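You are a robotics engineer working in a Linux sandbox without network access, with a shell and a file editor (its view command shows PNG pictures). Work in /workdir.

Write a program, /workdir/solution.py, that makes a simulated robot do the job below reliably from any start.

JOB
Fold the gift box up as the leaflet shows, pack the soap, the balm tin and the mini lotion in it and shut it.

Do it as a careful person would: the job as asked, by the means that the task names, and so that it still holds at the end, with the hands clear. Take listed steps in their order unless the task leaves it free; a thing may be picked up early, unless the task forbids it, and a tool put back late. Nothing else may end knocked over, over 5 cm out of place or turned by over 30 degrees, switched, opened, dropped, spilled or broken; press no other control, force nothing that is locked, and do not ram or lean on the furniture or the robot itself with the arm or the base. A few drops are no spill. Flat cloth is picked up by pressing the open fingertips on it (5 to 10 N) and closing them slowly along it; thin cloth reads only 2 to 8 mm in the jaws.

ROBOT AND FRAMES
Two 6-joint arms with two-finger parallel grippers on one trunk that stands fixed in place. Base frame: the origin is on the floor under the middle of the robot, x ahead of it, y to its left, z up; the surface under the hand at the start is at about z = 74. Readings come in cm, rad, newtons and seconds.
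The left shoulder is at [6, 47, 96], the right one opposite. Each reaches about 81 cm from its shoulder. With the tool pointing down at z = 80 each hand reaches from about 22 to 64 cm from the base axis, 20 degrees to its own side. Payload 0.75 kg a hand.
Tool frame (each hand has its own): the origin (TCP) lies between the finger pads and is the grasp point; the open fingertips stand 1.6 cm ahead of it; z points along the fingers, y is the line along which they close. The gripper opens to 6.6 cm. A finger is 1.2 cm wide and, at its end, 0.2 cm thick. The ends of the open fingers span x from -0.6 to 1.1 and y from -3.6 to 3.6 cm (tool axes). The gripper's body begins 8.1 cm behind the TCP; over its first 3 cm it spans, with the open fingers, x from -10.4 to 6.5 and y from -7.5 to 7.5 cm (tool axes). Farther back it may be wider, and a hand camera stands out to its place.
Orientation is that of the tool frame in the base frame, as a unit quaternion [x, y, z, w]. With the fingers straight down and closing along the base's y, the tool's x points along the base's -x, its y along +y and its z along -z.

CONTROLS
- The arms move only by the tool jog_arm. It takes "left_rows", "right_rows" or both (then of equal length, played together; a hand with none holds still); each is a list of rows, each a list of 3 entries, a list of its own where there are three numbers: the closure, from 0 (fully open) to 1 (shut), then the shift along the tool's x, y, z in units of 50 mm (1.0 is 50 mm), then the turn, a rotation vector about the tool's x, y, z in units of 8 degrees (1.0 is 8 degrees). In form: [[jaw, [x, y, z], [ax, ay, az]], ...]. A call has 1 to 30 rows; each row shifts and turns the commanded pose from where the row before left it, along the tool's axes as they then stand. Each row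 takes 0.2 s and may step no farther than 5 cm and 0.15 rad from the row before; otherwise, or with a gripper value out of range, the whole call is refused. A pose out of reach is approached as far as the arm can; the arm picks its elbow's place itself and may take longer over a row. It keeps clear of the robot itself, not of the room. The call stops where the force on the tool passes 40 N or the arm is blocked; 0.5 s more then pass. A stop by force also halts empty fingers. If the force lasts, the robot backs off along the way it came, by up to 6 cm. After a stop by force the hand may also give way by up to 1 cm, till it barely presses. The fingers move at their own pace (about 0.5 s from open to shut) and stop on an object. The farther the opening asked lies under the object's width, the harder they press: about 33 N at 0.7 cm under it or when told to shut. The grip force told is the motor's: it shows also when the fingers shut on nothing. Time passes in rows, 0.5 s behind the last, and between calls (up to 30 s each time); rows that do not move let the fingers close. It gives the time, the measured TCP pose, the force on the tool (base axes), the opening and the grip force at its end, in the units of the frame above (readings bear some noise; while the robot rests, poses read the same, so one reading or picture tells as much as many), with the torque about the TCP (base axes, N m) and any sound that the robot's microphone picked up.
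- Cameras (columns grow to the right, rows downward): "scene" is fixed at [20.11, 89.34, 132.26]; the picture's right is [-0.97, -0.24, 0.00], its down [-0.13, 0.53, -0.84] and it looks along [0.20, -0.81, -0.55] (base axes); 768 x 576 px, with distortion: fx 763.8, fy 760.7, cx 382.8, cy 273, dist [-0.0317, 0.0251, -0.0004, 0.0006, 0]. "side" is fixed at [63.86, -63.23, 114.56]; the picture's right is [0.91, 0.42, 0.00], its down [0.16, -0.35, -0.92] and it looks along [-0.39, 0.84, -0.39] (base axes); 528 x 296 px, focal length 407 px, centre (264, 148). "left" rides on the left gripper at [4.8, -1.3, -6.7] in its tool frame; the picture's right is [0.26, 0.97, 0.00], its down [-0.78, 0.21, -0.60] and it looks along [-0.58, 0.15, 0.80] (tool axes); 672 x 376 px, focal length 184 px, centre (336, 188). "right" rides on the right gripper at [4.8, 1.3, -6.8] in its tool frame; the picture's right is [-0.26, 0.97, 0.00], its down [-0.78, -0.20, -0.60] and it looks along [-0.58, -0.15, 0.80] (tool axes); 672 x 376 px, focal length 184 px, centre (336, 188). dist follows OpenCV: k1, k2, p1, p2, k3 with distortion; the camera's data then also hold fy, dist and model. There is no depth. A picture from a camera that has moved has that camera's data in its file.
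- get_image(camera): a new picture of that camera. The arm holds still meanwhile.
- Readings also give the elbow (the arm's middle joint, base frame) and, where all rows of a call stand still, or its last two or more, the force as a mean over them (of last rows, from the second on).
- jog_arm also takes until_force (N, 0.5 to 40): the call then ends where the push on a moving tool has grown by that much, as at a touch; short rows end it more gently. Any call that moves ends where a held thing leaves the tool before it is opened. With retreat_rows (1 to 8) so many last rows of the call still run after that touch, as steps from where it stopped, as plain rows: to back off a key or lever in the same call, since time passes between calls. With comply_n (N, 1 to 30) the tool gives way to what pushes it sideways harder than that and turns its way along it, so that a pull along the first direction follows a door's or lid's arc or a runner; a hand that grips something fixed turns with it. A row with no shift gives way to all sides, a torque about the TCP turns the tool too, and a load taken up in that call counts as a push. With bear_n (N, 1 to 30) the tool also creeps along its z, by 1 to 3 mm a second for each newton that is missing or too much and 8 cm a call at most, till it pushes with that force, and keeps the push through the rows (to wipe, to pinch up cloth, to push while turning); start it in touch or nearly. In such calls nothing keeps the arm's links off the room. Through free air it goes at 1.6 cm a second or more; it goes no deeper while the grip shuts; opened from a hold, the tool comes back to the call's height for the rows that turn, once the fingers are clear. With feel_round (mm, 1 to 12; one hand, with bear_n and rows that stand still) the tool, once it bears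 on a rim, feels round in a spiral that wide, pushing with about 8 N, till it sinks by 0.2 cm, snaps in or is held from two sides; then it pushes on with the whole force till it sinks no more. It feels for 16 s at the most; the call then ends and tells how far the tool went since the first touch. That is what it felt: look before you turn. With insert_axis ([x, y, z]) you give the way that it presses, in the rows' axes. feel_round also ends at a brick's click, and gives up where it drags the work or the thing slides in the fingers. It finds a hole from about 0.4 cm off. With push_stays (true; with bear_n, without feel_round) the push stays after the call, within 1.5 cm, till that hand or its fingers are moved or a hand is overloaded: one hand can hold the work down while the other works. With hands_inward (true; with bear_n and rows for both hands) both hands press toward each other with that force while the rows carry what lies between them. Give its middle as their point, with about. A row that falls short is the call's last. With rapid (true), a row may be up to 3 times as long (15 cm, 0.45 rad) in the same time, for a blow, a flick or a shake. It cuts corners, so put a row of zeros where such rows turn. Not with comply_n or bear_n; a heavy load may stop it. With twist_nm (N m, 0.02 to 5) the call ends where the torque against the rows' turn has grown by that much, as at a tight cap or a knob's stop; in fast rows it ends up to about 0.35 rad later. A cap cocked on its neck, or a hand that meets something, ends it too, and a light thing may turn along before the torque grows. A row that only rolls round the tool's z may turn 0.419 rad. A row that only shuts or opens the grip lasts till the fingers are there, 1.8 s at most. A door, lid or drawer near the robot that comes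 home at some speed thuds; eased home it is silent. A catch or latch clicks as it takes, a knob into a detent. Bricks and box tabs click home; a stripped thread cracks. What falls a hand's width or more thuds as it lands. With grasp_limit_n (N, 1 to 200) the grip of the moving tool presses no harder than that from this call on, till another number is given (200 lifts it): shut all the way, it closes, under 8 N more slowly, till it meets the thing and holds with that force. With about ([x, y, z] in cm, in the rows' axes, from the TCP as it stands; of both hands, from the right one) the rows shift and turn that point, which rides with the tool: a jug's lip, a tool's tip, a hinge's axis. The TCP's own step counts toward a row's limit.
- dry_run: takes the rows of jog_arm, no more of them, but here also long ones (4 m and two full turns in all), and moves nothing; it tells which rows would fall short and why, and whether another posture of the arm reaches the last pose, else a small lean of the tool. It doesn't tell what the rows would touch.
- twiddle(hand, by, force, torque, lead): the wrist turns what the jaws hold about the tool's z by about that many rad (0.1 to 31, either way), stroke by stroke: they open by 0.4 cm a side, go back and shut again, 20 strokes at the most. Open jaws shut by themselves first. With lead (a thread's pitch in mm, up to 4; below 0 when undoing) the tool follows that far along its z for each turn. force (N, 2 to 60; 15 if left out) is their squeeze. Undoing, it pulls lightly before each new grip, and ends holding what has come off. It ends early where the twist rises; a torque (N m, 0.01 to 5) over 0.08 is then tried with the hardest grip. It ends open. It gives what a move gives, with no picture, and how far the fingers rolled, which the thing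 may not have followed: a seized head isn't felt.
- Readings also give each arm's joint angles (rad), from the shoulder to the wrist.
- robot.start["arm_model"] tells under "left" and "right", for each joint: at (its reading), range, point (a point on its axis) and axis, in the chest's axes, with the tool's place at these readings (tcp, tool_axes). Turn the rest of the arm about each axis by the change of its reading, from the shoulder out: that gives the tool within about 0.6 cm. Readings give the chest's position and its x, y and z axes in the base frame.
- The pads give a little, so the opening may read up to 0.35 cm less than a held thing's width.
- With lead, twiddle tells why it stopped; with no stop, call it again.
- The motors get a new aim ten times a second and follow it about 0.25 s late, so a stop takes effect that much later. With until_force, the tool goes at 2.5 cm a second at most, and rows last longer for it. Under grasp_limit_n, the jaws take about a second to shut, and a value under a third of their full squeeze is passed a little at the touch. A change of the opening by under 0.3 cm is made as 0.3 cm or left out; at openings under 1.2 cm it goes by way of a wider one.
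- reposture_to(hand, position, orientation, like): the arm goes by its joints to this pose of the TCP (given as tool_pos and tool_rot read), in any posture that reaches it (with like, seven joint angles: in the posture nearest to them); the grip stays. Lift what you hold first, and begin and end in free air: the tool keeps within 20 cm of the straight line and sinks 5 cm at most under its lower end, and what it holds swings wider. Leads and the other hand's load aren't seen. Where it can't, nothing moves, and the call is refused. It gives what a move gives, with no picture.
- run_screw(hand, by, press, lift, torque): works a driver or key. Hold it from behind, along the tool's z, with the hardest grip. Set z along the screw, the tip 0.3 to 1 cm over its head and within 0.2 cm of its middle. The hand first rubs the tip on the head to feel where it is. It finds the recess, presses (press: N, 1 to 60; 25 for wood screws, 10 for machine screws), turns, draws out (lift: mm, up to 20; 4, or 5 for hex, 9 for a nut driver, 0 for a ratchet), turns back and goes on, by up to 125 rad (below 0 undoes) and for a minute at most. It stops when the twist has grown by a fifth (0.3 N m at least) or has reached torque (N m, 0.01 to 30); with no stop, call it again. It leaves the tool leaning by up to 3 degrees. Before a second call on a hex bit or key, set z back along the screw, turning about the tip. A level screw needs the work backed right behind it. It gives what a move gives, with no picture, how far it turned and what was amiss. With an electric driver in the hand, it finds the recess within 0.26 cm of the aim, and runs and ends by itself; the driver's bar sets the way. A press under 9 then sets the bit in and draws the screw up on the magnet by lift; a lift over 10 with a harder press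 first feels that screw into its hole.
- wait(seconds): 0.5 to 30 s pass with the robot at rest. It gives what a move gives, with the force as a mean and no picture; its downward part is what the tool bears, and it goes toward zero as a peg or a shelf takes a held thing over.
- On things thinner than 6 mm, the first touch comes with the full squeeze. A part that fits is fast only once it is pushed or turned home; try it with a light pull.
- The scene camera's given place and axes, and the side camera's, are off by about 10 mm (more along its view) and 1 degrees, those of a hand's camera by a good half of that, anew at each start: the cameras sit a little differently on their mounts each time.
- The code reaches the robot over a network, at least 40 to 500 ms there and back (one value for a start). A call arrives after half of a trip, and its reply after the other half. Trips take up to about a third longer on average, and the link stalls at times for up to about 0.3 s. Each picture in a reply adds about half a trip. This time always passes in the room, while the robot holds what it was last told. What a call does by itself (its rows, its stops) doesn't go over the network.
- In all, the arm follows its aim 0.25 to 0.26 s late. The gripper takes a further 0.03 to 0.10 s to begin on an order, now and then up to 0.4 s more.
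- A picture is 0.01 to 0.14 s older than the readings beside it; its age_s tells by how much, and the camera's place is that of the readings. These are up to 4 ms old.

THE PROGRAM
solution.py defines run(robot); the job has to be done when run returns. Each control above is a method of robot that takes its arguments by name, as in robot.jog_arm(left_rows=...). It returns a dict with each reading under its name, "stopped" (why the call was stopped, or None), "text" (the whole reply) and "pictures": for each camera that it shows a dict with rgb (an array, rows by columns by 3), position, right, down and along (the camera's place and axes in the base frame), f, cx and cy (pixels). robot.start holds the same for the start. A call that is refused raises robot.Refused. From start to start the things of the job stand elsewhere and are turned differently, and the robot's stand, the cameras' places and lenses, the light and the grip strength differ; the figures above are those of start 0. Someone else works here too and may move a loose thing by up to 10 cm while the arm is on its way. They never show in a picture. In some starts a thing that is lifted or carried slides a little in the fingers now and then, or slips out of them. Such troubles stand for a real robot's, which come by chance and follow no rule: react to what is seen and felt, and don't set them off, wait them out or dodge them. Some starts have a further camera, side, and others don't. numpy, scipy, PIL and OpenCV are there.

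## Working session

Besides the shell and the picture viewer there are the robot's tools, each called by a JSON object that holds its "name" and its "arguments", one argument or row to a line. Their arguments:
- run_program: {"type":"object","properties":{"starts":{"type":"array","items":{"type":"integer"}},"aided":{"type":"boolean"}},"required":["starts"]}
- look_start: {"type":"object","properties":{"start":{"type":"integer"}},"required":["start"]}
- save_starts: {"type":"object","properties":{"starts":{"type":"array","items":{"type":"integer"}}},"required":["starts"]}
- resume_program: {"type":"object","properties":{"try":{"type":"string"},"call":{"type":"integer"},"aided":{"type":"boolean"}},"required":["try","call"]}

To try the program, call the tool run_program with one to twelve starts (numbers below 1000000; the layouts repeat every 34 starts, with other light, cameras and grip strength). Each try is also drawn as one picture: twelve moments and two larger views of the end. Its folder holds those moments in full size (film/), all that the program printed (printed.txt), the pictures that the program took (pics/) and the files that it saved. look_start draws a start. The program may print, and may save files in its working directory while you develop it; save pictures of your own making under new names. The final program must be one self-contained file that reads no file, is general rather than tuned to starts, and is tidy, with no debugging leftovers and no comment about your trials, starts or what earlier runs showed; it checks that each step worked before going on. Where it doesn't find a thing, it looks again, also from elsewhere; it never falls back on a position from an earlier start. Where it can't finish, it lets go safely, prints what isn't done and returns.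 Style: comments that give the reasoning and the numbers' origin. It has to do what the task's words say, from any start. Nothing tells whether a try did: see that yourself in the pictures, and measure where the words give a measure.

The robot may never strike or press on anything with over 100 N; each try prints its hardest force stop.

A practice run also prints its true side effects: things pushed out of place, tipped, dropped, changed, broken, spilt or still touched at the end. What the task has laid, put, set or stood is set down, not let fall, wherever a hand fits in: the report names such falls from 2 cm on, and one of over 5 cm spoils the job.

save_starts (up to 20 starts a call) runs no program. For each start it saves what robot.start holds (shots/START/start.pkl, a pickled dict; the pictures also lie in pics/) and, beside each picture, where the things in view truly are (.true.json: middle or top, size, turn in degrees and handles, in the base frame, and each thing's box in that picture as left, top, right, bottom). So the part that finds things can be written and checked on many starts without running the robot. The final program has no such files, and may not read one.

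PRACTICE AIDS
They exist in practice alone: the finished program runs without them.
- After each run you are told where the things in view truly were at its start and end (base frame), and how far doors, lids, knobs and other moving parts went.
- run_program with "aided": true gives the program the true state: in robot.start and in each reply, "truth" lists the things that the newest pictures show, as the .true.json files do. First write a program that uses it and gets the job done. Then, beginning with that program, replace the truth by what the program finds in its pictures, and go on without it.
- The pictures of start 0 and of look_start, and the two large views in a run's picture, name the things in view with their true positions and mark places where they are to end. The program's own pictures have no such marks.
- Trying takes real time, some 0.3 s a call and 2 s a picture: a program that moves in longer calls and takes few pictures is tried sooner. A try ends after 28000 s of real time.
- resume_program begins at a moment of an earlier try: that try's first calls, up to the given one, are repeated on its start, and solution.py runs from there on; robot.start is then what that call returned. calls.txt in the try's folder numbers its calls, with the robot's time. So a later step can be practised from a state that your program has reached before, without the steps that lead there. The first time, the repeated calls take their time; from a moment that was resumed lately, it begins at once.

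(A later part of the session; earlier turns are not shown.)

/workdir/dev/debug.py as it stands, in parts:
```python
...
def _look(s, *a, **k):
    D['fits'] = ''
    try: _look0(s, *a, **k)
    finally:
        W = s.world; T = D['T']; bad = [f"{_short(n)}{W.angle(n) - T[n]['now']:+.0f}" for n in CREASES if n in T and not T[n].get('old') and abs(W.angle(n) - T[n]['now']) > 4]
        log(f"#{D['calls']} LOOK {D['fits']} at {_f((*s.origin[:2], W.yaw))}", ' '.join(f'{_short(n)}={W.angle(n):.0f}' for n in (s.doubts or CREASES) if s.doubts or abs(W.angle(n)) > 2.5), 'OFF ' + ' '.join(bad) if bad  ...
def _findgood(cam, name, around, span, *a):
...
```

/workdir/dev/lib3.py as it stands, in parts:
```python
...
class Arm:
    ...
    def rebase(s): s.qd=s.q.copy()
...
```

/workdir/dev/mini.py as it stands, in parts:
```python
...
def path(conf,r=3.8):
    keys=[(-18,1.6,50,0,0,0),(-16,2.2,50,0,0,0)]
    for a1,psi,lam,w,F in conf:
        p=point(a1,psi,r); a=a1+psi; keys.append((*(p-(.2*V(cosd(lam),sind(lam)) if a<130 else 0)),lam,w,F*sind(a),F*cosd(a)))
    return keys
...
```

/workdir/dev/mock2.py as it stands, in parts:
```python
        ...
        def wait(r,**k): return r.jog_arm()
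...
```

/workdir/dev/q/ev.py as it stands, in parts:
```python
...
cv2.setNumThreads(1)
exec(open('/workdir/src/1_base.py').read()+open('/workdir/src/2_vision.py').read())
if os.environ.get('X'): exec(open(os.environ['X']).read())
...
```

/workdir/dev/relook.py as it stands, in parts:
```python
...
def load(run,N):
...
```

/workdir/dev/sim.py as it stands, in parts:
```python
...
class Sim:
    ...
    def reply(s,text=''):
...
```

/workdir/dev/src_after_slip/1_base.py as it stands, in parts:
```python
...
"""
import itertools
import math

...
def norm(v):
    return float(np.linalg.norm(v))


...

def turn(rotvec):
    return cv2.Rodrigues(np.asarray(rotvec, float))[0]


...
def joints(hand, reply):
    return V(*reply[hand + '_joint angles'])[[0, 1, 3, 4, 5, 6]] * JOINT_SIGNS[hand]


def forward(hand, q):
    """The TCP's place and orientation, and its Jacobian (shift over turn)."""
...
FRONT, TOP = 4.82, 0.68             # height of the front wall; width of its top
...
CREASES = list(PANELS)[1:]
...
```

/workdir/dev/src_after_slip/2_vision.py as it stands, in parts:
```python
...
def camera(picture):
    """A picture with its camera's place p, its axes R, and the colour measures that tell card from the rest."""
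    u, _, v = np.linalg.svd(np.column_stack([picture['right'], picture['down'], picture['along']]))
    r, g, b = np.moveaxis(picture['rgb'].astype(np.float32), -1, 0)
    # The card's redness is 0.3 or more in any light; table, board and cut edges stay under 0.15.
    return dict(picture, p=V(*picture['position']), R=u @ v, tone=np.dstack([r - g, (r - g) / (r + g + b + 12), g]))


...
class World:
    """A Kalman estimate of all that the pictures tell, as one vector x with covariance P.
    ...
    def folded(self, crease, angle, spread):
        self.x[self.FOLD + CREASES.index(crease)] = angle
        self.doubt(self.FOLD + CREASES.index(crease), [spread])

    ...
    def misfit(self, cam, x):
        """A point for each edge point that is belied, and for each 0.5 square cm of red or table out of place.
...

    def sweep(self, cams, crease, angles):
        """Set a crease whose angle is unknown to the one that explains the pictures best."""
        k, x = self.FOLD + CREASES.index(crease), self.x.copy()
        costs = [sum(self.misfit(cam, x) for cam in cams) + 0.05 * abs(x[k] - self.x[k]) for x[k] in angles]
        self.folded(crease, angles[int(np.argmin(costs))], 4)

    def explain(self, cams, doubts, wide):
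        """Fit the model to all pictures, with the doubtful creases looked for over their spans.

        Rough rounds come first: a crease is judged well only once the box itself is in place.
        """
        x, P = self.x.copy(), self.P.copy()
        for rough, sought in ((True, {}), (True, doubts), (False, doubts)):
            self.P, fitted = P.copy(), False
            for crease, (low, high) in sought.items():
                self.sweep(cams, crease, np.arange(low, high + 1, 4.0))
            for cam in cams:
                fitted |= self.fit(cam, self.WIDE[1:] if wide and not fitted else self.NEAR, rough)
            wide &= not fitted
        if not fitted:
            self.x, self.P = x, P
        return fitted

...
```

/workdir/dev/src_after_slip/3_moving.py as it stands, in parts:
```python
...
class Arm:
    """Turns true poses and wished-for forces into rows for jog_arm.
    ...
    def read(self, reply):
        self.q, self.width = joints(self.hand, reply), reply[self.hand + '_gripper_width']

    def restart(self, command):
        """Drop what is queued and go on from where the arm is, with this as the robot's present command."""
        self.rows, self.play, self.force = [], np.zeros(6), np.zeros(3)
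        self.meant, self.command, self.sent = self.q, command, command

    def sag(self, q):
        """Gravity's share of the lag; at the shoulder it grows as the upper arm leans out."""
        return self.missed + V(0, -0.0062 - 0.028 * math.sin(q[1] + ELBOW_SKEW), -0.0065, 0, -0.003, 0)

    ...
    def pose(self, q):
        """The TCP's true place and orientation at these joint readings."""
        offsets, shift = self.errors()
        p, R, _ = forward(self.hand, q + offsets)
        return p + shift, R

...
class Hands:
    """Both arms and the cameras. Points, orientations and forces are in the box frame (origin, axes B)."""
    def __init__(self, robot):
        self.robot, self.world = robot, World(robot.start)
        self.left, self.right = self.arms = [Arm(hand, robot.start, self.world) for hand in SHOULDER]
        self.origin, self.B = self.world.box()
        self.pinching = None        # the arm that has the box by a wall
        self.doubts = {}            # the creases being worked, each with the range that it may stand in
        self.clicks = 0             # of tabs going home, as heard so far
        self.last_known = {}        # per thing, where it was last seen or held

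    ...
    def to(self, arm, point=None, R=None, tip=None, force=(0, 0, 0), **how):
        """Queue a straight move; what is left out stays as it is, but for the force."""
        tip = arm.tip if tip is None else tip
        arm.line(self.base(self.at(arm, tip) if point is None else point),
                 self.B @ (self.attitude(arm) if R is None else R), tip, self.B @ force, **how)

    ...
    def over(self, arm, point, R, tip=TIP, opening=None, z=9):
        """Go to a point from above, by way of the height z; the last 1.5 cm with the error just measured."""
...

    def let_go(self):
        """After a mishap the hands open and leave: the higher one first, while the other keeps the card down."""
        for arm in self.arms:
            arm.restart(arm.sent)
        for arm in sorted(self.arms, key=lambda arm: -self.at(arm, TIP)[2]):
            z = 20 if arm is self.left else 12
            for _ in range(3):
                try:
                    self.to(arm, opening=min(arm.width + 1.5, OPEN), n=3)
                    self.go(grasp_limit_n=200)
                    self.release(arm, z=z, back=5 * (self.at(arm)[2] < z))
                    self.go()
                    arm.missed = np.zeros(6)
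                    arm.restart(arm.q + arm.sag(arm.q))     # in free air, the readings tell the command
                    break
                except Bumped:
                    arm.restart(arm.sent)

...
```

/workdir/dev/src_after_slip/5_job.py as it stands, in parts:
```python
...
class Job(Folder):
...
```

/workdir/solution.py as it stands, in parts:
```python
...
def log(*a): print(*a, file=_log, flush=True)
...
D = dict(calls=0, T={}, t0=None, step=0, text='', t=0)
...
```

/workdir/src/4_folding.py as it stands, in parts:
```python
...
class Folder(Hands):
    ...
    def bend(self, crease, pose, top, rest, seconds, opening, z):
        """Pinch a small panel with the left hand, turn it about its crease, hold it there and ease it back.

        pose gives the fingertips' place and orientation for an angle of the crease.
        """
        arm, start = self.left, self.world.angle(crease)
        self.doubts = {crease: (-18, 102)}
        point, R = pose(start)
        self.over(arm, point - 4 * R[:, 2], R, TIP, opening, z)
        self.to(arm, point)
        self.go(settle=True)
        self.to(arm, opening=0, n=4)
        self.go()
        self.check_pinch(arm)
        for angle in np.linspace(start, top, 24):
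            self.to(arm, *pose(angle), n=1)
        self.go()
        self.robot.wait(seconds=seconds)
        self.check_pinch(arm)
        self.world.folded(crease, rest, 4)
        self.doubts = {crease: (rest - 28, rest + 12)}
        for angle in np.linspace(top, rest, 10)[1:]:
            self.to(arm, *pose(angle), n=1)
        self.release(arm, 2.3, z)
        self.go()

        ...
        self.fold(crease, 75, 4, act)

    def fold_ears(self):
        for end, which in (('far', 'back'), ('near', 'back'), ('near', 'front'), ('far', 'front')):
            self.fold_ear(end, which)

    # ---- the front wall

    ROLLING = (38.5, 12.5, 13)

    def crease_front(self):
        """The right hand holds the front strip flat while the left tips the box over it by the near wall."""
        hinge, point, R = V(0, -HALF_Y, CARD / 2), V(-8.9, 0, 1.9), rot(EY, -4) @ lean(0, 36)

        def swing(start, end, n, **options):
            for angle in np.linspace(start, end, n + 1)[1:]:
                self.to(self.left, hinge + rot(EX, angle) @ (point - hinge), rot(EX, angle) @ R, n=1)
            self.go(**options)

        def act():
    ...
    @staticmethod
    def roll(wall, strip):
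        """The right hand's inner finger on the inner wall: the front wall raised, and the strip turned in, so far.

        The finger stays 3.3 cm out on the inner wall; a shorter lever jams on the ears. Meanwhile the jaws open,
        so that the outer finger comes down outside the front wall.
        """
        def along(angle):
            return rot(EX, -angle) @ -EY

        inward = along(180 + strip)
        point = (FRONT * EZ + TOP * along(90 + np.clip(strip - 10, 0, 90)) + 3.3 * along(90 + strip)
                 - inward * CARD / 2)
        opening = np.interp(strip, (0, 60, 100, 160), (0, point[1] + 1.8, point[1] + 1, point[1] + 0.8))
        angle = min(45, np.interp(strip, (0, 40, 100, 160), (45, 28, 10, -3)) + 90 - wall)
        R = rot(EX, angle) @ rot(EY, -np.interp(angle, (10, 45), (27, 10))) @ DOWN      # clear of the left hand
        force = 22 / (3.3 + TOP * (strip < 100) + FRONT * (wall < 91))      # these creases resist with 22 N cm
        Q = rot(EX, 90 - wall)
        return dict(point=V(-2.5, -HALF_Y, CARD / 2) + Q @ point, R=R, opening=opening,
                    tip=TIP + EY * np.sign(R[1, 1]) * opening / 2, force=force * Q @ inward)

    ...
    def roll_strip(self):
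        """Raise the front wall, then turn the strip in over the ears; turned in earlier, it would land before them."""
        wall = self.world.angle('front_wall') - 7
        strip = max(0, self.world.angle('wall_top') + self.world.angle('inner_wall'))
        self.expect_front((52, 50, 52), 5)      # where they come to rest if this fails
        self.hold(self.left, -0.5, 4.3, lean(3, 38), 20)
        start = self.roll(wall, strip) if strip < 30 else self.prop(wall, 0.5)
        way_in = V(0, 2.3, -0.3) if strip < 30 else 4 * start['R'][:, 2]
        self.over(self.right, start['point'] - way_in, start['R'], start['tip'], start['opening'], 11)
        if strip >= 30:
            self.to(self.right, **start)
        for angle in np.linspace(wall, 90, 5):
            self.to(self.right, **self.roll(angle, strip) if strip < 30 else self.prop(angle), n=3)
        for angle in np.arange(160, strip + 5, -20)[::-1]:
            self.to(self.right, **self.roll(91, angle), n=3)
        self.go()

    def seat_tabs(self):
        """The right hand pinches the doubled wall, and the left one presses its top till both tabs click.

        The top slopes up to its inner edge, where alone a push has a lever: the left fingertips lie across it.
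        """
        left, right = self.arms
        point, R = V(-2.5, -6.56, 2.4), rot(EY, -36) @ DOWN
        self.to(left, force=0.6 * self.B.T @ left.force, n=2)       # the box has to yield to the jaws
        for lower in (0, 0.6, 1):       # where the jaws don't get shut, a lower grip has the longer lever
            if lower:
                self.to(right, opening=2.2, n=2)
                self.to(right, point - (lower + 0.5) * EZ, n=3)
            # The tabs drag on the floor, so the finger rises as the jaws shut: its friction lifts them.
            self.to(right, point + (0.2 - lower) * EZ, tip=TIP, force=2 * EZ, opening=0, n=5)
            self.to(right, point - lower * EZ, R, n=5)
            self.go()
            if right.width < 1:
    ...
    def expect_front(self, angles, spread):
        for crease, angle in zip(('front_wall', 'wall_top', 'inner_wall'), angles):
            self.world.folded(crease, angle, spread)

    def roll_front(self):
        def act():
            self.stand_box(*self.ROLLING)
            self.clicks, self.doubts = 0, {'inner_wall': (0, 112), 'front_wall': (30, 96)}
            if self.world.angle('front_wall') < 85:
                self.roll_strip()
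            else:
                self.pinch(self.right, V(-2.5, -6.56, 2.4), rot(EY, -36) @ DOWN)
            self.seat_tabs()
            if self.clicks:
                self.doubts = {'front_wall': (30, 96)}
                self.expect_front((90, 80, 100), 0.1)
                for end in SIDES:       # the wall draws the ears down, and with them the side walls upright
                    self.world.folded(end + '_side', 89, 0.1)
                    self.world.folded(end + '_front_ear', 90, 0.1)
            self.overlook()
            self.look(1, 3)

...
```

```bash
cd /workdir; python3 - <<'E'
p='src/4_folding.py'; s=open(p).read()
s=s.replace("for lower in (0, 0.6, 1):       #","for lower in (0, 0.8, 1.1):     #")
s=s.replace("    def roll(wall, strip):","    def roll(wall, strip, moment=22):")
s=s.replace("""        so that the outer finger comes down outside the front wall.
        \"\"\"""","""        so that the outer finger comes down outside the front wall. By the arm's lag, these creases resist with
        22 N cm when they are first bent, and with half of that a second time.
        \"\"\"""")
s=s.replace("        force = 22 / (3.3 + TOP * (strip < 100) + FRONT * (wall < 91))      # these creases resist with 22 N cm\n","        force = moment / (3.3 + TOP * (strip < 100) + FRONT * (wall < 91))\n")
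s=s.replace("self.to(self.right, **self.roll(91, angle), n=3)","self.to(self.right, **self.roll(91, angle, 22 if strip < 100 else 11), n=3)")
s=s.replace("""        for crease, angle in zip(('front_wall', 'wall_top', 'inner_wall'), angles):""","""        for crease, angle in zip(self.FRONT_CREASES, angles):""")
s=s.replace("""    ROLLING = (38.5, 12.5, 13)
""","""    ROLLING = (38.5, 12.5, 13)
    FRONT_CREASES = ('front_wall', 'wall_top', 'inner_wall')
    SPRUNG, LOCKED = (52, 50, 60), (90, 80, 100)    # their angles if the rolled wall is let go too early, and at home
""")
s=s.replace("        self.expect_front((52, 50, 52), 5)      # where they come to rest if this fails\n","        self.expect_front(self.SPRUNG, 5)\n")
s=s.replace("self.clicks, self.doubts = 0, {'inner_wall': (0, 112), 'front_wall': (30, 96)}","self.clicks = 0\n            self.doubts = {self.FRONT_CREASES: (self.SPRUNG, self.LOCKED), 'inner_wall': (0, 112), 'front_wall': (30, 96)}")
s=s.replace("self.expect_front((90, 80, 100), 0.1)","self.expect_front(self.LOCKED, 0.1)")
open(p,'w').write(s)
p='src/2_vision.py'; s=open(p).read()
old=s[s.index("    def sweep(self, cams, crease, angles):"):s.index("    def explain(")]
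new='''    def sweep(self, cams, creases, low, high):
        """Set a crease, or several that go together, to what explains the pictures best from low to high."""
        creases, x = np.atleast_1d(creases), self.x.copy()
        k, steps = [self.FOLD + CREASES.index(crease) for crease in creases], np.subtract(high, low).max() // 4
        angles = np.linspace(low, high, int(steps) + 1).reshape(-1, len(k))
        costs = [sum(self.misfit(cam, x) for cam in cams) + 0.05 * norm(x[k] - self.x[k]) for x[k] in angles]
        for crease, angle in zip(creases, angles[np.argmin(costs)]):
            self.folded(crease, angle, 4)

'''
s=s.replace(old,new)
s=s.replace("""            for crease, (low, high) in sought.items():
                self.sweep(cams, crease, np.arange(low, high + 1, 4.0))""","""            for creases, span in sought.items():
                self.sweep(cams, creases, *span)""")
open(p,'w').write(s)
p='dev/debug.py'; s=open(p).read()
s=s.replace("for n in (s.doubts or CREASES) if s.doubts or","for n in (s.doubts or CREASES) if isinstance(n, str) if s.doubts or")
open(p,'w').write(s)
E
dev/mk; ls runs/081_start207/ex*.pkl | tr '\n' ' '; cat > dev/q/ex1.py <<'E'
import sys,pickle,numpy as np
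sys.path.insert(0,'/workdir')
import glob
exec(''.join(open(f).read() for f in sorted(glob.glob('/workdir/src/*.py'))))
for f in sys.argv[1:]:
    S=pickle.load(open(f,'rb')); W=World.__new__(World); W.x,W.P,W.mount,W.calibrating=S['x'].copy(),S['P'].copy(),S['mount'],False
    cams=[dict(c,tone=camera(c)['tone']) for c in S['cams']]
    for c,a in zip(Job.FRONT_CREASES,Job.SPRUNG): W.folded(c,a,5)
    ok=W.explain(cams,{Job.FRONT_CREASES: (Job.SPRUNG, Job.LOCKED), 'inner_wall': (0, 112), 'front_wall': (30, 96)},S['wide'])
    print(f,ok,[round(W.angle(c)) for c in Job.FRONT_CREASES],[S['T'][c]['now'] for c in Job.FRONT_CREASES])
E
python3 dev/q/ex1.py runs/081_start207/ex{188,197,212,230,246}.pkl runs/084_start207/ex180.pkl runs/081_start208/ex170.pkl 2>&1 | tail
```

```text
runs/081_start207/ex101.pkl runs/081_start207/ex115.pkl runs/081_start207/ex124.pkl runs/081_start207/ex133.pkl runs/081_start207/ex142.pkl runs/081_start207/ex161.pkl runs/081_start207/ex180.pkl runs/081_start207/ex188.pkl runs/081_start207/ex197.pkl runs/081_start207/ex212.pkl runs/081_start207/ex230.pkl runs/081_start207/ex246.pkl runs/081_start207/ex47.pkl runs/081_start207/ex56.pkl runs/081_start207/ex68.pkl runs/081_start207/ex75.pkl runs/081_start207/ex80.pkl runs/081_start207/ex89.pkl runs/081_start207/ex96.pkl runs/081_start207/ex188.pkl True [54, 54, 62] [51.5, 52.3, 63.1]
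runs/081_start207/ex197.pkl True [61, 61, 37] [51.1, 52.1, 62.7]
runs/081_start207/ex212.pkl True [53, 49, 67] [51.4, 51.4, 62.1]
runs/081_start207/ex230.pkl True [89, 77, 96] [89.7, 69.9, 108.3]
runs/081_start207/ex246.pkl True [56, 49, 63] [51.5, 51.1, 62.6]
runs/084_start207/ex180.pkl True [91, 79, 100] [89.5, 80.0, 99.0]
runs/081_start208/ex170.pkl True [92, 81, 110] [89.5, 80.1, 98.9]
```

```bash
cd /workdir; grep -n "doubts" src/*.py | cut -c1-170; python3 - <<'E'
import re
p='src/2_vision.py'; s=open(p).read()
old=s[s.index("    def sweep(self, cams, creases, low, high):"):s.index("    def explain(")]
new='''    def sweep(self, cams, creases, choices):
        """Set a crease, or several that go together, to the choice of angles that explains the pictures best."""
        creases, x = np.atleast_1d(creases), self.x.copy()
        k = [self.FOLD + CREASES.index(crease) for crease in creases]
        costs = [sum(self.misfit(cam, x) for cam in cams) + 0.05 * norm(x[k] - self.x[k]) for x[k] in choices]
        for crease, angle in zip(creases, np.atleast_1d(choices[np.argmin(costs)])):
            self.folded(crease, angle, 4)

'''
s=s.replace(old,new)
s=s.replace("""            for creases, span in sought.items():
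                self.sweep(cams, creases, *span)""","""            for creases, choices in sought.items():
                self.sweep(cams, creases, choices)""")
open(p,'w').write(s)
for p in ('src/4_folding.py','src/5_job.py'):
    s=open(p).read(); out=[]
    for l in s.split('\n'):
        if 'self.doubts = {' in l:
            l=re.sub(r": \((-?\d+), (\d+)\)",lambda m:f": between({m[1]}, {m[2]})",l).replace(": (rest - 28, rest + 12)",": between(rest - 28, rest + 12)")
        out.append(l)
    s='\n'.join(out)
    s=s.replace("(self.SPRUNG, self.LOCKED), 'inner_wall'","(self.SPRUNG, self.LOCKED),\n                           'inner_wall'")
    open(p,'w').write(s)
p='src/1_base.py'; s=open(p).read()
s=s.replace('''def turn(rotvec):''','''def between(low, high):
    """Angles to try for a crease: close enough together for the edge fit to take over."""
    return range(low, high + 1, 4)


def turn(rotvec):''')
open(p,'w').write(s)
p='src/3_moving.py'; s=open(p).read()
s=s.replace("each with the range that it may stand in","each with the angles that it may stand at")
open(p,'w').write(s)
E
sed -i "s/'inner_wall': (0, 112), 'front_wall': (30, 96)/'inner_wall': between(0, 112), 'front_wall': between(30, 96)/" dev/q/ex1.py; grep -n "doubts = " src/*.py | cut -c1-170; python3 dev/q/ex1.py runs/081_start207/ex{188,197,212,230,246}.pkl runs/084_start207/ex180.pkl runs/081_start208/ex170.pkl 2>&1 | tail; dev/mk runs/081_start207/w197.pkl 2>&1 | tail -1; ls runs/081_start207/w*.pkl
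```

```text
src/2_vision.py:286:    def explain(self, cams, doubts, wide):
src/2_vision.py:292:        for rough, sought in ((True, {}), (True, doubts), (False, doubts)):
src/3_moving.py:127:        self.doubts = {}            # the creases being worked, each with the range that it may stand in
src/3_moving.py:256:            if world.explain(cams, self.doubts, wide):
src/4_folding.py:25:        self.doubts = {}
src/4_folding.py:69:        self.doubts = {crease: (-18, 102)}
src/4_folding.py:83:        self.doubts = {crease: (rest - 28, rest + 12)}
src/4_folding.py:235:            self.doubts = {crease: (0, 100)}
src/4_folding.py:307:            self.doubts = {'front_wall': (0, 60)}
src/4_folding.py:414:            self.doubts = {self.FRONT_CREASES: (self.SPRUNG, self.LOCKED), 'inner_wall': (0, 112), 'front_wall': (30, 96)}
src/4_folding.py:421:                self.doubts = {'front_wall': (30, 96)}
src/4_folding.py:431:        self.doubts = {}
src/4_folding.py:460:            self.doubts = {'back_wall': (0, 72)}
src/5_job.py:442:            self.doubts = {'back_wall': (32, 88), 'lid': (0, 96)}
src/3_moving.py:127:        self.doubts = {}            # the creases being worked, each with the angles that it may stand at
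src/4_folding.py:25:        self.doubts = {}
src/4_folding.py:69:        self.doubts = {crease: between(-18, 102)}
src/4_folding.py:83:        self.doubts = {crease: between(rest - 28, rest + 12)}
src/4_folding.py:235:            self.doubts = {crease: between(0, 100)}
src/4_folding.py:307:            self.doubts = {'front_wall': between(0, 60)}
src/4_folding.py:414:            self.doubts = {self.FRONT_CREASES: (self.SPRUNG, self.LOCKED),
src/4_folding.py:422:                self.doubts = {'front_wall': between(30, 96)}
src/4_folding.py:432:        self.doubts = {}
src/4_folding.py:461:            self.doubts = {'back_wall': between(0, 72)}
src/5_job.py:442:            self.doubts = {'back_wall': between(32, 88), 'lid': between(0, 96)}
runs/081_start207/ex188.pkl True [54, 49, 66] [51.5, 52.3, 63.1]
runs/081_start207/ex197.pkl True [53, 49, 67] [51.1, 52.1, 62.7]
runs/081_start207/ex212.pkl True [53, 49, 67] [51.4, 51.4, 62.1]
runs/081_start207/ex230.pkl True [89, 80, 100] [89.7, 69.9, 108.3]
runs/081_start207/ex246.pkl True [56, 49, 63] [51.5, 51.1, 62.6]
runs/084_start207/ex180.pkl True [91, 79, 100] [89.5, 80.0, 99.0]
runs/081_start208/ex170.pkl True [92, 81, 110] [89.5, 80.1, 98.9]
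FileNotFoundError: [Errno 2] No such file or directory: 'runs/081_start207/w197.pkl'
runs/081_start207/w0.pkl
runs/081_start207/w101.pkl
runs/081_start207/w115.pkl
runs/081_start207/w124.pkl
runs/081_start207/w133.pkl
runs/081_start207/w142.pkl
runs/081_start207/w161.pkl
runs/081_start207/w188.pkl
runs/081_start207/w212.pkl
runs/081_start207/w230.pkl
runs/081_start207/w38.pkl
runs/081_start207/w47.pkl
runs/081_start207/w56.pkl
runs/081_start207/w80.pkl
```

```bash
cd /workdir; dev/mk runs/081_start207/w212.pkl stop=raise_back
```

```text
(no output)
```

{"name": "resume_program", "arguments": {
  "try": "081_start207",
  "call": 212,
  "aided": true
}}

```text
start 207: the program ran to its end; ended at 574 s after 51 calls; force stops 1, the hardest at 40 N; side effects: none; picture: runs/085_start207/film.png
truly, at the start (base frame, cm): gift box middle [48.3, 24.7, 74.1], turned -3.0 degrees; soap middle [43.9, -4.1, 75.9], turned 8.0 degrees; gift box inside top [48.3, 24.9, 74.3], turned -3.0 degrees; balm tin middle [45.3, -12.8, 75.8], turned -8.0 degrees; mini lotion middle [44.6, -21.7, 75.9], turned 87.0 degrees; gift box left front ear middle [36.8, 15.7, 74.1], turned to -0.0 degrees (shut 90.0, open 0.0); gift box left side middle [37.2, 25.2, 74.1], turned to 0.0 degrees (shut 90.0, open 0.0); gift box front wall middle [47.8, 15.4, 74.1], turned to -0.0 degrees (shut 90.0, open 0.0); gift box wall top middle [47.7, 12.6, 74.1], turned to -0.0 degrees (shut 90.0, open 0.0); gift box inner wall middle [47.6, 10.0, 74.1], turned to 0.0 degrees (shut 90.0, open 0.0); parts board middle [44.3, -12.9, 74.4], turned 2.0 degrees; gift box left back ear middle [37.7, 34.5, 74.1], turned to 0.0 degrees (shut 90.0, open 0.0); gift box back wall middle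 [48.7, 34.0, 74.1], turned to -0.0 degrees (shut 90.0, open 0.0); gift box right front ear middle [58.9, 14.7, 74.1], turned to -0.0 degrees (shut 90.0, open 0.0); gift box right side middle [59.3, 24.2, 74.1], turned to 0.0 degrees (shut 90.0, open 0.0); gift box left lid wing middle [39.2, 43.6, 74.1], turned to 0.0 degrees (shut 90.0, open 0.0)
truly, at the end (base frame, cm): gift box middle [38.6, 12.8, 74.2], turned 12.0 degrees; soap middle [43.9, -4.1, 75.9], turned 8.0 degrees; gift box inside top [38.6, 13.0, 74.3], turned 12.0 degrees; balm tin middle [45.3, -12.8, 75.8], turned -8.0 degrees; mini lotion middle [44.6, -21.7, 75.9], turned 87.0 degrees; gift box left front ear middle [34.4, 5.2, 76.6], turned to 89.6 degrees (shut 90.0, open 0.0); gift box wall top middle [40.0, 6.3, 79.0], turned to 80.0 degrees (shut 90.0, open 0.0); gift box inner wall middle [39.9, 6.7, 76.7], turned to 99.0 degrees (shut 90.0, open 0.0); gift box front wall middle [40.1, 6.0, 76.6], turned to 89.5 degrees (shut 90.0, open 0.0); gift box left side middle [30.1, 11.0, 76.6], turned to 88.8 degrees (shut 90.0, open 0.0); gift box right front ear middle [45.7, 7.6, 76.6], turned to 89.6 degrees (shut 90.0, open 0.0); gift box left back ear middle [31.4, 18.1, 76.6], turned to 86.5 degrees (shut 90.0, open 0.0); gift box right side middle [47.1, 14.6, 76.6], turned to 88.8 degrees (shut 90.0, open 0.0); gift box right back ear middle [43.1, 20.7, 76.6], turned to 85.7 degrees (shut 90.0, open 0.0); gift box back wall middle [36.7, 21.9, 74.2], turned to -0.2 degrees (shut 90.0, open 0.0); parts board middle [44.3, -12.9, 74.4], turned 2.0 degrees
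truly, parts that move: gift box left front ear turns from 90 (shut) to 0 (open) degrees: -0 at the start, -0 to 90.3 on the way, 89.6 at the end; gift box left side turns from 90 (shut) to 0 (open) degrees: 0 at the start, 0 to 90.2 on the way, 88.8 at the end; gift box front wall turns from 90 (shut) to 0 (open) degrees: -0 at the start, -0 to 90.1 on the way, 89.5 at the end; gift box wall top turns from 90 (shut) to 0 (open) degrees: -0 at the start, -0 to 97.5 on the way, 80 at the end; gift box inner wall turns from 90 (shut) to 0 (open) degrees: 0 at the start, 0 to 111.5 on the way, 99 at the end; gift box left back ear turns from 90 (shut) to 0 (open) degrees: 0 at the start, 0 to 87.3 on the way, 86.5 at the end; gift box back wall turns from 90 (shut) to 0 (open) degrees: -0 at the start, -1.2 to 1 on the way, -0.2 at the end; gift box right front ear turns from 90 (shut) to 0 (open) degrees: -0 at the start, -0 to 90.6 on the way, 89.6 at the end
finished
```

```bash
cd /workdir; W=200 dev/ls $(dev/L); cat > dev/x_c.py <<'E'


_rf0 = Job.roll_front
def _rf(s):
    s.expect_front((89, 80, 100), 3); return _rf0(s)
Job.roll_front = _rf
E
dev/mk runs/081_start207/w230.pkl stop=raise_back dev/x_c.py
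```

```text
== #212 t=469 roll_front
-- #212 t=469 try: the front wall does not lock
#215 hold<roll_strip l -0.7,4.4,0.1 e -0.2,0.1,-0.1 F -6,7,27 w0.00 | 0.1,-0.2,0.6 fw=51 iw=62 wt=51  
#218 roll_strip<act2 r -2.6,-5.7,1.3 e -0.1,-0.7,-0.6 F -5,-3,4 w2.78 | 0.2,-0.3,0.6 wt=74  
#219 seat_tabs<act2 l -0.7,4.1,0.1 e -0.2,-0.2,-0.1 F -1,-0,13 w0.00 r -2.7,-7.0,1.6 e -0.2,-0.5,-0.8 F 5,8,-5 w0.83 g23 | 0.3,-0.6,-0.4 iw=112 wt=68  
#220 seat_tabs<act2 r -2.7,-7.0,1.6 e -0.2,-0.4,-0.8 F 4,7,-5 w0.86 g13 | 0.3,-0.6,-0.4 iw=111 wt=69  
#223 seat_tabs<act2 l 5.7,-5.7,2.8 e -0.6,0.8,-2.3 F 1,-1,2 w0.00 | 0.3,-0.8,0.6 T1 iw=111 wt=69  
#224 seat_tabs<act2 l 5.6,-5.2,1.8 e -0.7,1.3,-3.3 F -2,2,4 w0.00 | 0.2,-0.8,-0.4 T1 iw=111 wt=69  
#225 seat_tabs<act2 l 4.9,-5.2,1.1 e -1.4,1.3,-4.0 F -2,2,9 w0.00 | 0.2,-0.8,0.6 T1 iw=111 wt=69  
#226 seat_tabs<act2 l 9.1,0.2,9.9 e 0.1,0.2,-0.1 F 2,-2,-1 w0.00 | 0.4,-0.9,-0.4 T1 iw=111 wt=69  
#227 seat_tabs<act2 r -5.6,-7.1,7.9 e -0.1,-0.5,-1.1 F 1,1,-3 w2.59 | -2.0,-2.5,-2.4 T11 iw=85 wt=68  
#231 let_go<look l -0.2,12.1,24.5 e 0.0,0.1,-0.1 F 1,-0,0 | -1.9,-2.4,-2.4 T11 iw=85 wt=68  
#232 let_go<look l -0.2,12.1,24.5 e 0.0,0.1,-0.1 F 1,-0,1 | -1.9,-2.4,-2.4 T11 iw=85 wt=68  
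#233 let_go<look r -5.6,-7.3,7.9 e -0.0,-0.3,-0.1 F -2,-3,1 w4.05 | -2.1,-1.8,-3.4 fw=52 iw=65 wt=52  
#234 let_go<look r -8.3,-7.5,11.3 e 0.1,-0.6,-0.9 F 2,5,-1 w4.05 | -2.1,-1.8,-3.4 fw=52 iw=65 wt=52  
#238 LOOK Sl!Sl!s!l!SLSLSL at 36.3,9.9,7.9 iw=68 fw=53  | 0.1,-0.1,0.1 fw=52? iw=65 wt=52?
-- #238 t=520 try: the front wall does not lock
-- #238 t=520 try: the box does not stay in place
#242 pinch<act2 l -9.1,-0.7,2.8 e -0.3,0.3,-0.3 F -0,2,3 w0.19 | -0.5,-0.4,-0.9 fw=52 iw=64 wt=51  
#243 slide<act2 l -8.9,-1.0,3.1 e -0.0,-0.0,0.0 F 1,-3,-2 w0.19 | -0.1,-0.6,-1.0 T1 fw=52 iw=64 wt=51  
#244 act2<stand_box l -8.9,0.2,8.9 e -0.0,0.3,-0.1 F -0,-0,-2 w2.59 | -0.0,-0.6,-1.0 fw=52 iw=64 wt=51  
#247 LOOK SLSLSL at 38.3,12.0,11.7 iw=68 fw=53  | 0.1,-0.2,0.3 fw=52? iw=64 wt=51?
#250 hold<roll_strip l -0.8,4.4,0.1 e -0.3,0.1,-0.1 F -6,8,25 w0.00 | 0.1,-0.3,0.3 fw=51 iw=64 wt=51  
#251 over<roll_strip r -3.3,-13.7,5.2 e -0.1,-1.0,-1.4 F 2,1,2 | 0.2,-0.3,0.3 fw=51 iw=64 wt=51  
#253 roll_strip<act2 r -2.5,-5.2,2.1 e -0.0,-0.2,0.3 F -5,-4,3 w2.75 | 0.2,-0.3,0.3 iw=93 wt=68  
#254 seat_tabs<act2 l -0.7,4.2,0.2 e -0.2,-0.1,-0.1 F -4,5,17 w0.00 r -2.4,-6.9,2.4 e 0.1,-0.3,-0.0 F 1,2,-2 w0.83 g23 | 0.3,-0.4,0.3 iw=110 wt=70  
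#255 seat_tabs<act2 r -2.4,-6.8,2.5 e 0.1,-0.2,0.1 F 2,1,-4 w0.86 g12 | 0.3,-0.4,0.3 iw=110 wt=70  
#258 seat_tabs<act2 l 6.5,-6.3,5.1 e 0.2,0.0,0.0 F -3,6,19 w0.00 | 0.1,0.0,0.3 T2 heard: click, click 
#259 seat_tabs<act2 l 9.2,-0.1,9.9 e 0.2,-0.1,-0.1 F 5,-5,-0 w0.00 | 0.2,0.0,0.3 T1  
#260 seat_tabs<act2 r -5.8,-6.3,9.2 e -0.4,0.2,0.2 F 1,1,-2 w2.56 | 0.1,0.1,0.3  
#263 LOOK SLSLSL at 38.5,12.3,11.7  | -0.0,-0.1,0.3 wt=80
FINISHED t=573 -0.0,-0.1,0.3 wt=80
```

{"name": "resume_program", "arguments": {
  "try": "081_start207",
  "call": 230,
  "aided": true
}}

```text
start 207: the program ran to its end; ended at 532 s after 13 calls; force stops 0; side effects: none; picture: runs/086_start207/film.png
truly, at the start (base frame, cm): gift box middle [48.3, 24.7, 74.1], turned -3.0 degrees; soap middle [43.9, -4.1, 75.9], turned 8.0 degrees; gift box inside top [48.3, 24.9, 74.3], turned -3.0 degrees; balm tin middle [45.3, -12.8, 75.8], turned -8.0 degrees; mini lotion middle [44.6, -21.7, 75.9], turned 87.0 degrees; gift box left front ear middle [36.8, 15.7, 74.1], turned to -0.0 degrees (shut 90.0, open 0.0); gift box left side middle [37.2, 25.2, 74.1], turned to 0.0 degrees (shut 90.0, open 0.0); gift box front wall middle [47.8, 15.4, 74.1], turned to -0.0 degrees (shut 90.0, open 0.0); gift box wall top middle [47.7, 12.6, 74.1], turned to -0.0 degrees (shut 90.0, open 0.0); gift box inner wall middle [47.6, 10.0, 74.1], turned to 0.0 degrees (shut 90.0, open 0.0); parts board middle [44.3, -12.9, 74.4], turned 2.0 degrees; gift box left back ear middle [37.7, 34.5, 74.1], turned to 0.0 degrees (shut 90.0, open 0.0); gift box back wall middle [48.7, 34.0, 74.1], turned to -0.0 degrees (shut 90.0, open 0.0); gift box right front ear middle [58.9, 14.7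, 74.1], turned to -0.0 degrees (shut 90.0, open 0.0); gift box right side middle [59.3, 24.2, 74.1], turned to 0.0 degrees (shut 90.0, open 0.0); gift box left lid wing middle [39.2, 43.6, 74.1], turned to 0.0 degrees (shut 90.0, open 0.0)
truly, at the end (base frame, cm): gift box middle [38.9, 11.6, 74.2], turned 12.0 degrees; soap middle [43.9, -4.1, 75.9], turned 8.0 degrees; gift box inside top [38.8, 11.7, 74.3], turned 12.0 degrees; balm tin middle [45.3, -12.8, 75.8], turned -8.0 degrees; mini lotion middle [44.6, -21.7, 75.9], turned 87.0 degrees; gift box left front ear middle [34.6, 4.0, 76.5], turned to 89.6 degrees (shut 90.0, open 0.0); gift box wall top middle [40.2, 5.1, 79.0], turned to 80.0 degrees (shut 90.0, open 0.0); gift box left side middle [30.4, 9.8, 76.6], turned to 90.1 degrees (shut 90.0, open 0.0); gift box inner wall middle [40.1, 5.5, 76.7], turned to 99.0 degrees (shut 90.0, open 0.0); gift box front wall middle [40.3, 4.8, 76.6], turned to 89.5 degrees (shut 90.0, open 0.0); gift box right front ear middle [45.9, 6.3, 76.6], turned to 89.6 degrees (shut 90.0, open 0.0); gift box left back ear middle [31.7, 17.0, 76.6], turned to 86.6 degrees (shut 90.0, open 0.0); gift box right side middle [47.4, 13.3, 76.6], turned to 88.8 degrees (shut 90.0, open 0.0); gift box right back ear middle [43.4, 19.4, 76.6], turned to 85.9 degrees (shut 90.0, open 0.0); gift box back wall middle [37.0, 20.7, 74.2], turned to -0.2 degrees (shut 90.0, open 0.0); parts board middle [44.3, -12.9, 74.4], turned 2.0 degrees
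truly, parts that move: gift box left front ear turns from 90 (shut) to 0 (open) degrees: -0 at the start, -0 to 89.6 on the way, 89.6 at the end; gift box left side turns from 90 (shut) to 0 (open) degrees: 0 at the start, 0 to 90.4 on the way, 90.1 at the end; gift box front wall turns from 90 (shut) to 0 (open) degrees: -0 at the start, -0 to 90 on the way, 89.5 at the end; gift box wall top turns from 90 (shut) to 0 (open) degrees: -0 at the start, -0 to 80.4 on the way, 80 at the end; gift box inner wall turns from 90 (shut) to 0 (open) degrees: 0 at the start, 0 to 109.9 on the way, 99 at the end; gift box left back ear turns from 90 (shut) to 0 (open) degrees: 0 at the start, 0 to 86.7 on the way, 86.6 at the end; gift box back wall turns from 90 (shut) to 0 (open) degrees: -0 at the start, -1.1 to 0.7 on the way, -0.2 at the end; gift box right front ear turns from 90 (shut) to 0 (open) degrees: -0 at the start, -0 to 89.6 on the way, 89.6 at the end
finished
```

```bash
cd /workdir; W=200 dev/ls $(dev/L)
```

```text
== #230 t=509 roll_front
-- #230 t=509 try: the front wall does not lock
#233 pinch<act2 r -2.3,-6.2,2.4 e 0.2,0.4,-0.0 F 1,2,-0 w0.83 g20 | 0.3,0.2,1.0 iw=109 wt=72  
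#234 seat_tabs<act2 l -0.2,13.2,24.7 e -0.2,0.3,-0.3 F 1,-0,-1 r -2.5,-6.1,2.7 e 0.0,0.4,0.3 F -1,-2,1 w0.83 g20 | 0.2,0.3,1.0 T1 iw=108 wt=72  
#235 seat_tabs<act2 r -2.5,-6.1,2.6 e 0.0,0.4,0.2 F -0,0,0 w0.86 g12 | 0.2,0.3,1.0 T1 iw=108 wt=72  
#238 seat_tabs<act2 l 6.0,-5.5,5.1 e -0.3,0.2,-0.0 F 1,-1,19 w0.00 | -0.0,0.3,1.0 T2 heard: click, click 
#239 seat_tabs<act2 l 8.8,0.4,9.7 e -0.2,0.4,-0.3 F 6,-4,-1 w0.00 | -0.0,0.3,1.0 T1  
#240 seat_tabs<act2 r -6.0,-5.9,8.9 e -0.5,0.6,-0.0 F -0,-0,-2 w2.59 | 0.1,0.2,1.0  
#241 overlook<act2 l -0.6,12.8,24.0 e -0.6,0.8,-1.0 F 2,-2,-0 | 0.1,0.2,1.0  
#243 LOOK SLSLSL at 38.7,11.1,11.2  | 0.1,-0.1,0.8 wt=80
FINISHED t=531 0.1,-0.1,0.8 wt=80
```

```bash
cd /workdir; grep -rn "reposture" --include=*.py . | grep -v "^./runs" | head -5; python3 - <<'E'
import pickle,glob,numpy as np
np.set_printoptions(precision=1,suppress=True,linewidth=200)
for r in ('081_start208','081_start205','081_start207','081_start206'):
    print(r)
    for f in sorted(glob.glob(f'runs/{r}/w*.pkl'),key=lambda f:int(f.split('/w')[-1][:-4]))[1::2]:
        S=pickle.load(open(f,'rb')); print(f.split('/')[-1],*[a['missed']*1000 for a in S['arms']])
E
```

```text
./dev/e5.py:6:        b.last=robot.reposture_to(hand=h,position=list(map(float,p)),orientation=list(Rot.from_matrix(R).as_quat())); b.cmd[h]=(p,R); b.show(h,'rep'); rec(h,'rep')
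081_start208
w38.pkl [ 2.3 -0.9  2.9 -1.6  2.   3.2] [ 1.9 -0.7 -1.5  0.5  0.2  1.1]
w72.pkl [-1.4  9.1 -3.  -4.9  5.1  7.7] [ -1.9   7.4  -2.8  10.6  -1.3 -13. ]
w107.pkl [-3.9  3.5 -0.3 -9.8  2.5  8.9] [ 6.4  9.2 -8.1 -4.9  4.2  8.9]
w125.pkl [-2.7  3.1 -0.7 -8.3 -2.4 11.9] [ 6.4  9.2 -8.1 -4.9  4.2  8.9]
w152.pkl [ -5.6  10.7   0.6 -27.7  10.7  25.8] [ 0.   8.8 -3.3 -2.9 -1.8  0.3]
w187.pkl [  0.5  -8.1   0.5 -11.1   3.5   0.7] [ 3.3  4.5  0.9 -5.3  1.3 -3. ]
w213.pkl [ 3.3  3.8 -1.1 -8.3 -1.3  5.9] [ 3.3  4.5  0.9 -5.3  1.3 -3. ]
w273.pkl [ -7.6   3.5  -6.3 -13.1  -3.5  10.8] [-4.2 -1.7 -0.6 -2.5  3.5 -1.8]
w352.pkl [-2.9  5.7 -7.6 -3.1  1.4 -6. ] [-8.2 -6.7  9.4 -2.9 -3.8  3.2]
w377.pkl [ 1.2 -0.5 -1.7 -9.5 -7.6 -0.6] [-7.5 -2.1  7.5  2.8 -7.2 -0.4]
081_start205
w38.pkl [ 6.5 -0.2 -2.3 -4.5  5.4  5.9] [ 0.8 -2.3 -0.1  0.4  1.1  3.5]
w56.pkl [-3.3  5.1 -0.8 -3.7  4.2  1.5] [-7.3  7.1 -9.8  0.6 -1.4  0.6]
w102.pkl [ 1.9  7.1  3.  -4.2 14.2  6.7] [  1.8   9.8 -13.2  -9.6   2.6   1.2]
w125.pkl [-1.6  0.7  4.  -7.2 -1.5  0.2] [-3.7  9.9 -9.2  1.7 -1.4 -5.2]
w143.pkl [-2.7  4.7  4.5 -0.5  2.9 -1. ] [-3.7  9.9 -9.2  1.7 -1.4 -5.2]
w180.pkl [ 0.6 -0.4 -4.2 -4.   4.1 -4.5] [-4.   7.8 -2.   6.2  4.5 -3.1]
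w211.pkl [ 5.8 -1.2 -2.4 -4.8  6.3  1. ] [  0.2   7.8 -14.1 -10.    7.4  -9.2]
w237.pkl [ 3.7 -1.8 -1.3 -3.   4.9  1.3] [  0.2   7.8 -14.1 -10.    7.4  -9.2]
w318.pkl [-7.   1.5  0.2 -4.   4.5 13.1] [-0.5  4.8 -4.3 -6.1  0.7  3.9]
w364.pkl [ 5.3  1.  -9.7 -6.5 17.1  1.2] [ -4.4  -0.7  -4.6 -10.4   0.4  -4.5]
081_start207
w38.pkl [  4.1 -11.3  16.6  -0.8 -12.1   3. ] [-0.8 -3.5  0.8  0.6  4.8 -0.8]
w56.pkl [ 4.2  1.8 -1.6 -2.2  6.6  0.6] [-2.3  4.8 -1.9  4.6 -6.3 10.5]
w101.pkl [-13.9   1.3   0.7  -4.2   6.4   1.7] [  1.5   9.7 -17.5  -4.1   3.8  -0.6]
w124.pkl [-1.8 -8.2  5.5  1.5  6.5 -2.6] [-2.7  4.  -3.4  3.1 -3.1 -1.4]
w142.pkl [-1.5  0.2  8.5 -1.4  1.5 -1.1] [-2.7  4.  -3.4  3.1 -3.1 -1.4]
w188.pkl [-2.3 -2.5  5.4  3.7 -1.5 -1.6] [-1.2  6.9  8.5 -1.2 -9.6  0.6]
w230.pkl [ 0.5  5.4 12.8 -7.3 -2.7 -4.5] [-12.1  19.3  16.1  26.   -1.9 -33.2]
081_start206
w38.pkl [ 0.4 -1.2 10.9  3.1 -9.9  2.3] [-12.5  -5.5  13.    2.2  -7.  -10.7]
w56.pkl [ -4.7  10.1 -13.7   9.2   7.7  -9.5] [ 6.2 -1.2 -7.5 -5.9 -6.7 13. ]
w89.pkl [ 9.8  8.4  2.2 -9.5 10.8 12.5] [-2.9  9.9 -4.2  1.7 -1.8 -0.8]
w119.pkl [-21.4   5.4   3.4   9.4 -14.1 -20.7] [  3.3  13.5   1.4 -11.2   4.7  13.6]
w157.pkl [ 3.8 23.5  7.5  4.1 -0.7 -4.9] [-1.8 19.2 27.2 -7.3 -4.5 -3.1]
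w175.pkl [ -7.7  22.7  11.8  -0.6 -16.7  -5.4] [-1.8 19.2 27.2 -7.3 -4.5 -3.1]
w202.pkl [ 12.   39.1   3.1 -32.    1.8  46.2] [ -1.5  16.6  20.1 -10.  -10.5  -0.8]
w237.pkl [-11.7   6.7  13.7   9.8 -15.1 -13.7] [  7.2  15.1  22.2 -15.3  -7.5   9. ]
w263.pkl [ -7.7  14.3  10.2  11.2  -9.9 -12.1] [  7.2  15.1  22.2 -15.3  -7.5   9. ]
w320.pkl [ 1.8 26.   3.2  3.6 -6.   6.4] [  2.4   2.8  15.6 -11.6   3.7   5. ]
w398.pkl [ -2.9  23.3   2.5   3.2  -3.4 -10. ] [  8.2   7.7  12.  -15.9   5.5   8.4]
w423.pkl [ -4.5  11.8   8.3   4.9 -10.1  -8.7] [  2.3   5.9  10.4 -11.7   3.2  10.9]
```

```bash
cd /workdir; python3 - <<'E'
p='src/3_moving.py'; s=open(p).read()
s=s.replace("""        self.q, self.width = joints(self.hand, reply), reply[self.hand + '_gripper_width']
""","""        self.q, self.width = joints(self.hand, reply), reply[self.hand + '_gripper_width']
        self.posture = reply[self.hand + '_joint angles']
""")
s=s.replace("""                    arm.missed = np.zeros(6)
                    arm.restart(arm.q + arm.sag(arm.q))     # in free air, the readings tell the command
                    break
""","""                    self.rebase(arm)
                    break
""")
s=s.replace("""    def let_go(self):""","""    def rebase(self, arm):
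        \"\"\"Rows only add to the robot's command, which a stop changes by an unknown amount: give it a whole pose.\"\"\"
        arm.missed = np.zeros(6)
        command = arm.q + arm.sag(arm.q) + arm.FRICTION * arm.play
        p, R, _ = forward(arm.hand, command)
        with contextlib.suppress(self.robot.Refused):       # then the readings are all there is to go by
            arm.read(self.robot.reposture_to(hand=arm.hand, position=p.tolist(), like=list(arm.posture),
                                             orientation=Rotation.from_matrix(R).as_quat().tolist()))
        arm.restart(command, arm.play)

    def let_go(self):""")
s=s.replace("""    def restart(self, command):""","""    def restart(self, command, play=0):""")
s=s.replace("self.rows, self.play, self.force = [], np.zeros(6), np.zeros(3)","self.rows, self.play, self.force = [], play + np.zeros(6), np.zeros(3)")
open(p,'w').write(s)
p='src/1_base.py'; s=open(p).read()
s=s.replace("import itertools\n","import contextlib\nimport itertools\n")
open(p,'w').write(s)
E
cat > dev/x_c.py <<'E'


_rb0 = Hands.rebase
def _rb(s, arm):
    q = arm.q; t = D['t']; _rb0(s, arm); log('REBASE', arm.hand, (arm.q - q) * 1000, (arm.command - arm.q) * 1000, D['t'] - t, D['text']); D['text'] = ''
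Hands.rebase = _rb
_st0 = Arm.settle
def _st(a): _st0(a); log('   missed', a.hand, (a.missed * 1000).round())
Arm.settle = _st
_rf0 = Job.roll_front
def _rf(s):
    s.left.read(s.robot.start); s.right.read(s.robot.start) if 0 else None
    s.let_go(); return _rf0(s)
def _rf(s):
    r = s.robot.wait(seconds=0.5)
    for a in s.arms: a.read(r)
    s.let_go(); return _rf0(s)
Job.roll_front = _rf
E
dev/mk runs/081_start207/w212.pkl stop=raise_back dev/x_c.py
```

```text
(no output)
```

{"name": "resume_program", "arguments": {
  "try": "081_start207",
  "call": 212,
  "aided": true
}}

```text
start 207: the program ran to its end; ended at 514 s after 23 calls; force stops 0; side effects: none; picture: runs/087_start207/film.png
truly, at the start (base frame, cm): gift box middle [48.3, 24.7, 74.1], turned -3.0 degrees; soap middle [43.9, -4.1, 75.9], turned 8.0 degrees; gift box inside top [48.3, 24.9, 74.3], turned -3.0 degrees; balm tin middle [45.3, -12.8, 75.8], turned -8.0 degrees; mini lotion middle [44.6, -21.7, 75.9], turned 87.0 degrees; gift box left front ear middle [36.8, 15.7, 74.1], turned to -0.0 degrees (shut 90.0, open 0.0); gift box left side middle [37.2, 25.2, 74.1], turned to 0.0 degrees (shut 90.0, open 0.0); gift box front wall middle [47.8, 15.4, 74.1], turned to -0.0 degrees (shut 90.0, open 0.0); gift box wall top middle [47.7, 12.6, 74.1], turned to -0.0 degrees (shut 90.0, open 0.0); gift box inner wall middle [47.6, 10.0, 74.1], turned to 0.0 degrees (shut 90.0, open 0.0); parts board middle [44.3, -12.9, 74.4], turned 2.0 degrees; gift box left back ear middle [37.7, 34.5, 74.1], turned to 0.0 degrees (shut 90.0, open 0.0); gift box back wall middle [48.7, 34.0, 74.1], turned to -0.0 degrees (shut 90.0, open 0.0); gift box right front ear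 middle [58.9, 14.7, 74.1], turned to -0.0 degrees (shut 90.0, open 0.0); gift box right side middle [59.3, 24.2, 74.1], turned to 0.0 degrees (shut 90.0, open 0.0); gift box left lid wing middle [39.2, 43.6, 74.1], turned to 0.0 degrees (shut 90.0, open 0.0)
truly, at the end (base frame, cm): gift box middle [38.9, 12.0, 74.2], turned 11.0 degrees; soap middle [43.9, -4.1, 75.9], turned 8.0 degrees; gift box inside top [38.9, 12.1, 74.3], turned 11.0 degrees; balm tin middle [45.3, -12.8, 75.8], turned -8.0 degrees; mini lotion middle [44.6, -21.7, 75.9], turned 87.0 degrees; gift box left front ear middle [34.5, 4.4, 76.6], turned to 89.6 degrees (shut 90.0, open 0.0); gift box wall top middle [40.2, 5.5, 79.0], turned to 80.2 degrees (shut 90.0, open 0.0); gift box inner wall middle [40.1, 5.9, 76.7], turned to 98.8 degrees (shut 90.0, open 0.0); gift box front wall middle [40.2, 5.2, 76.6], turned to 89.5 degrees (shut 90.0, open 0.0); gift box left side middle [30.4, 10.3, 76.6], turned to 88.8 degrees (shut 90.0, open 0.0); gift box right front ear middle [45.8, 6.6, 76.6], turned to 89.6 degrees (shut 90.0, open 0.0); gift box left back ear middle [31.7, 17.4, 76.6], turned to 86.7 degrees (shut 90.0, open 0.0); gift box right side middle [47.4, 13.6, 76.6], turned to 88.8 degrees (shut 90.0, open 0.0); gift box right back ear middle [43.5, 19.8, 76.6], turned to 86.0 degrees (shut 90.0, open 0.0); gift box back wall middle [37.1, 21.1, 74.2], turned to -0.2 degrees (shut 90.0, open 0.0); parts board middle [44.3, -12.9, 74.4], turned 2.0 degrees
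truly, parts that move: gift box left front ear turns from 90 (shut) to 0 (open) degrees: -0 at the start, -0 to 89.6 on the way, 89.6 at the end; gift box left side turns from 90 (shut) to 0 (open) degrees: 0 at the start, 0 to 89.1 on the way, 88.8 at the end; gift box front wall turns from 90 (shut) to 0 (open) degrees: -0 at the start, -0 to 90 on the way, 89.5 at the end; gift box wall top turns from 90 (shut) to 0 (open) degrees: -0 at the start, -0 to 80.7 on the way, 80.2 at the end; gift box inner wall turns from 90 (shut) to 0 (open) degrees: 0 at the start, 0 to 111.4 on the way, 98.8 at the end; gift box left back ear turns from 90 (shut) to 0 (open) degrees: 0 at the start, 0 to 86.7 on the way, 86.7 at the end; gift box back wall turns from 90 (shut) to 0 (open) degrees: -0 at the start, -1.2 to 0.3 on the way, -0.2 at the end; gift box right front ear turns from 90 (shut) to 0 (open) degrees: -0 at the start, -0 to 89.6 on the way, 89.6 at the end
finished
```

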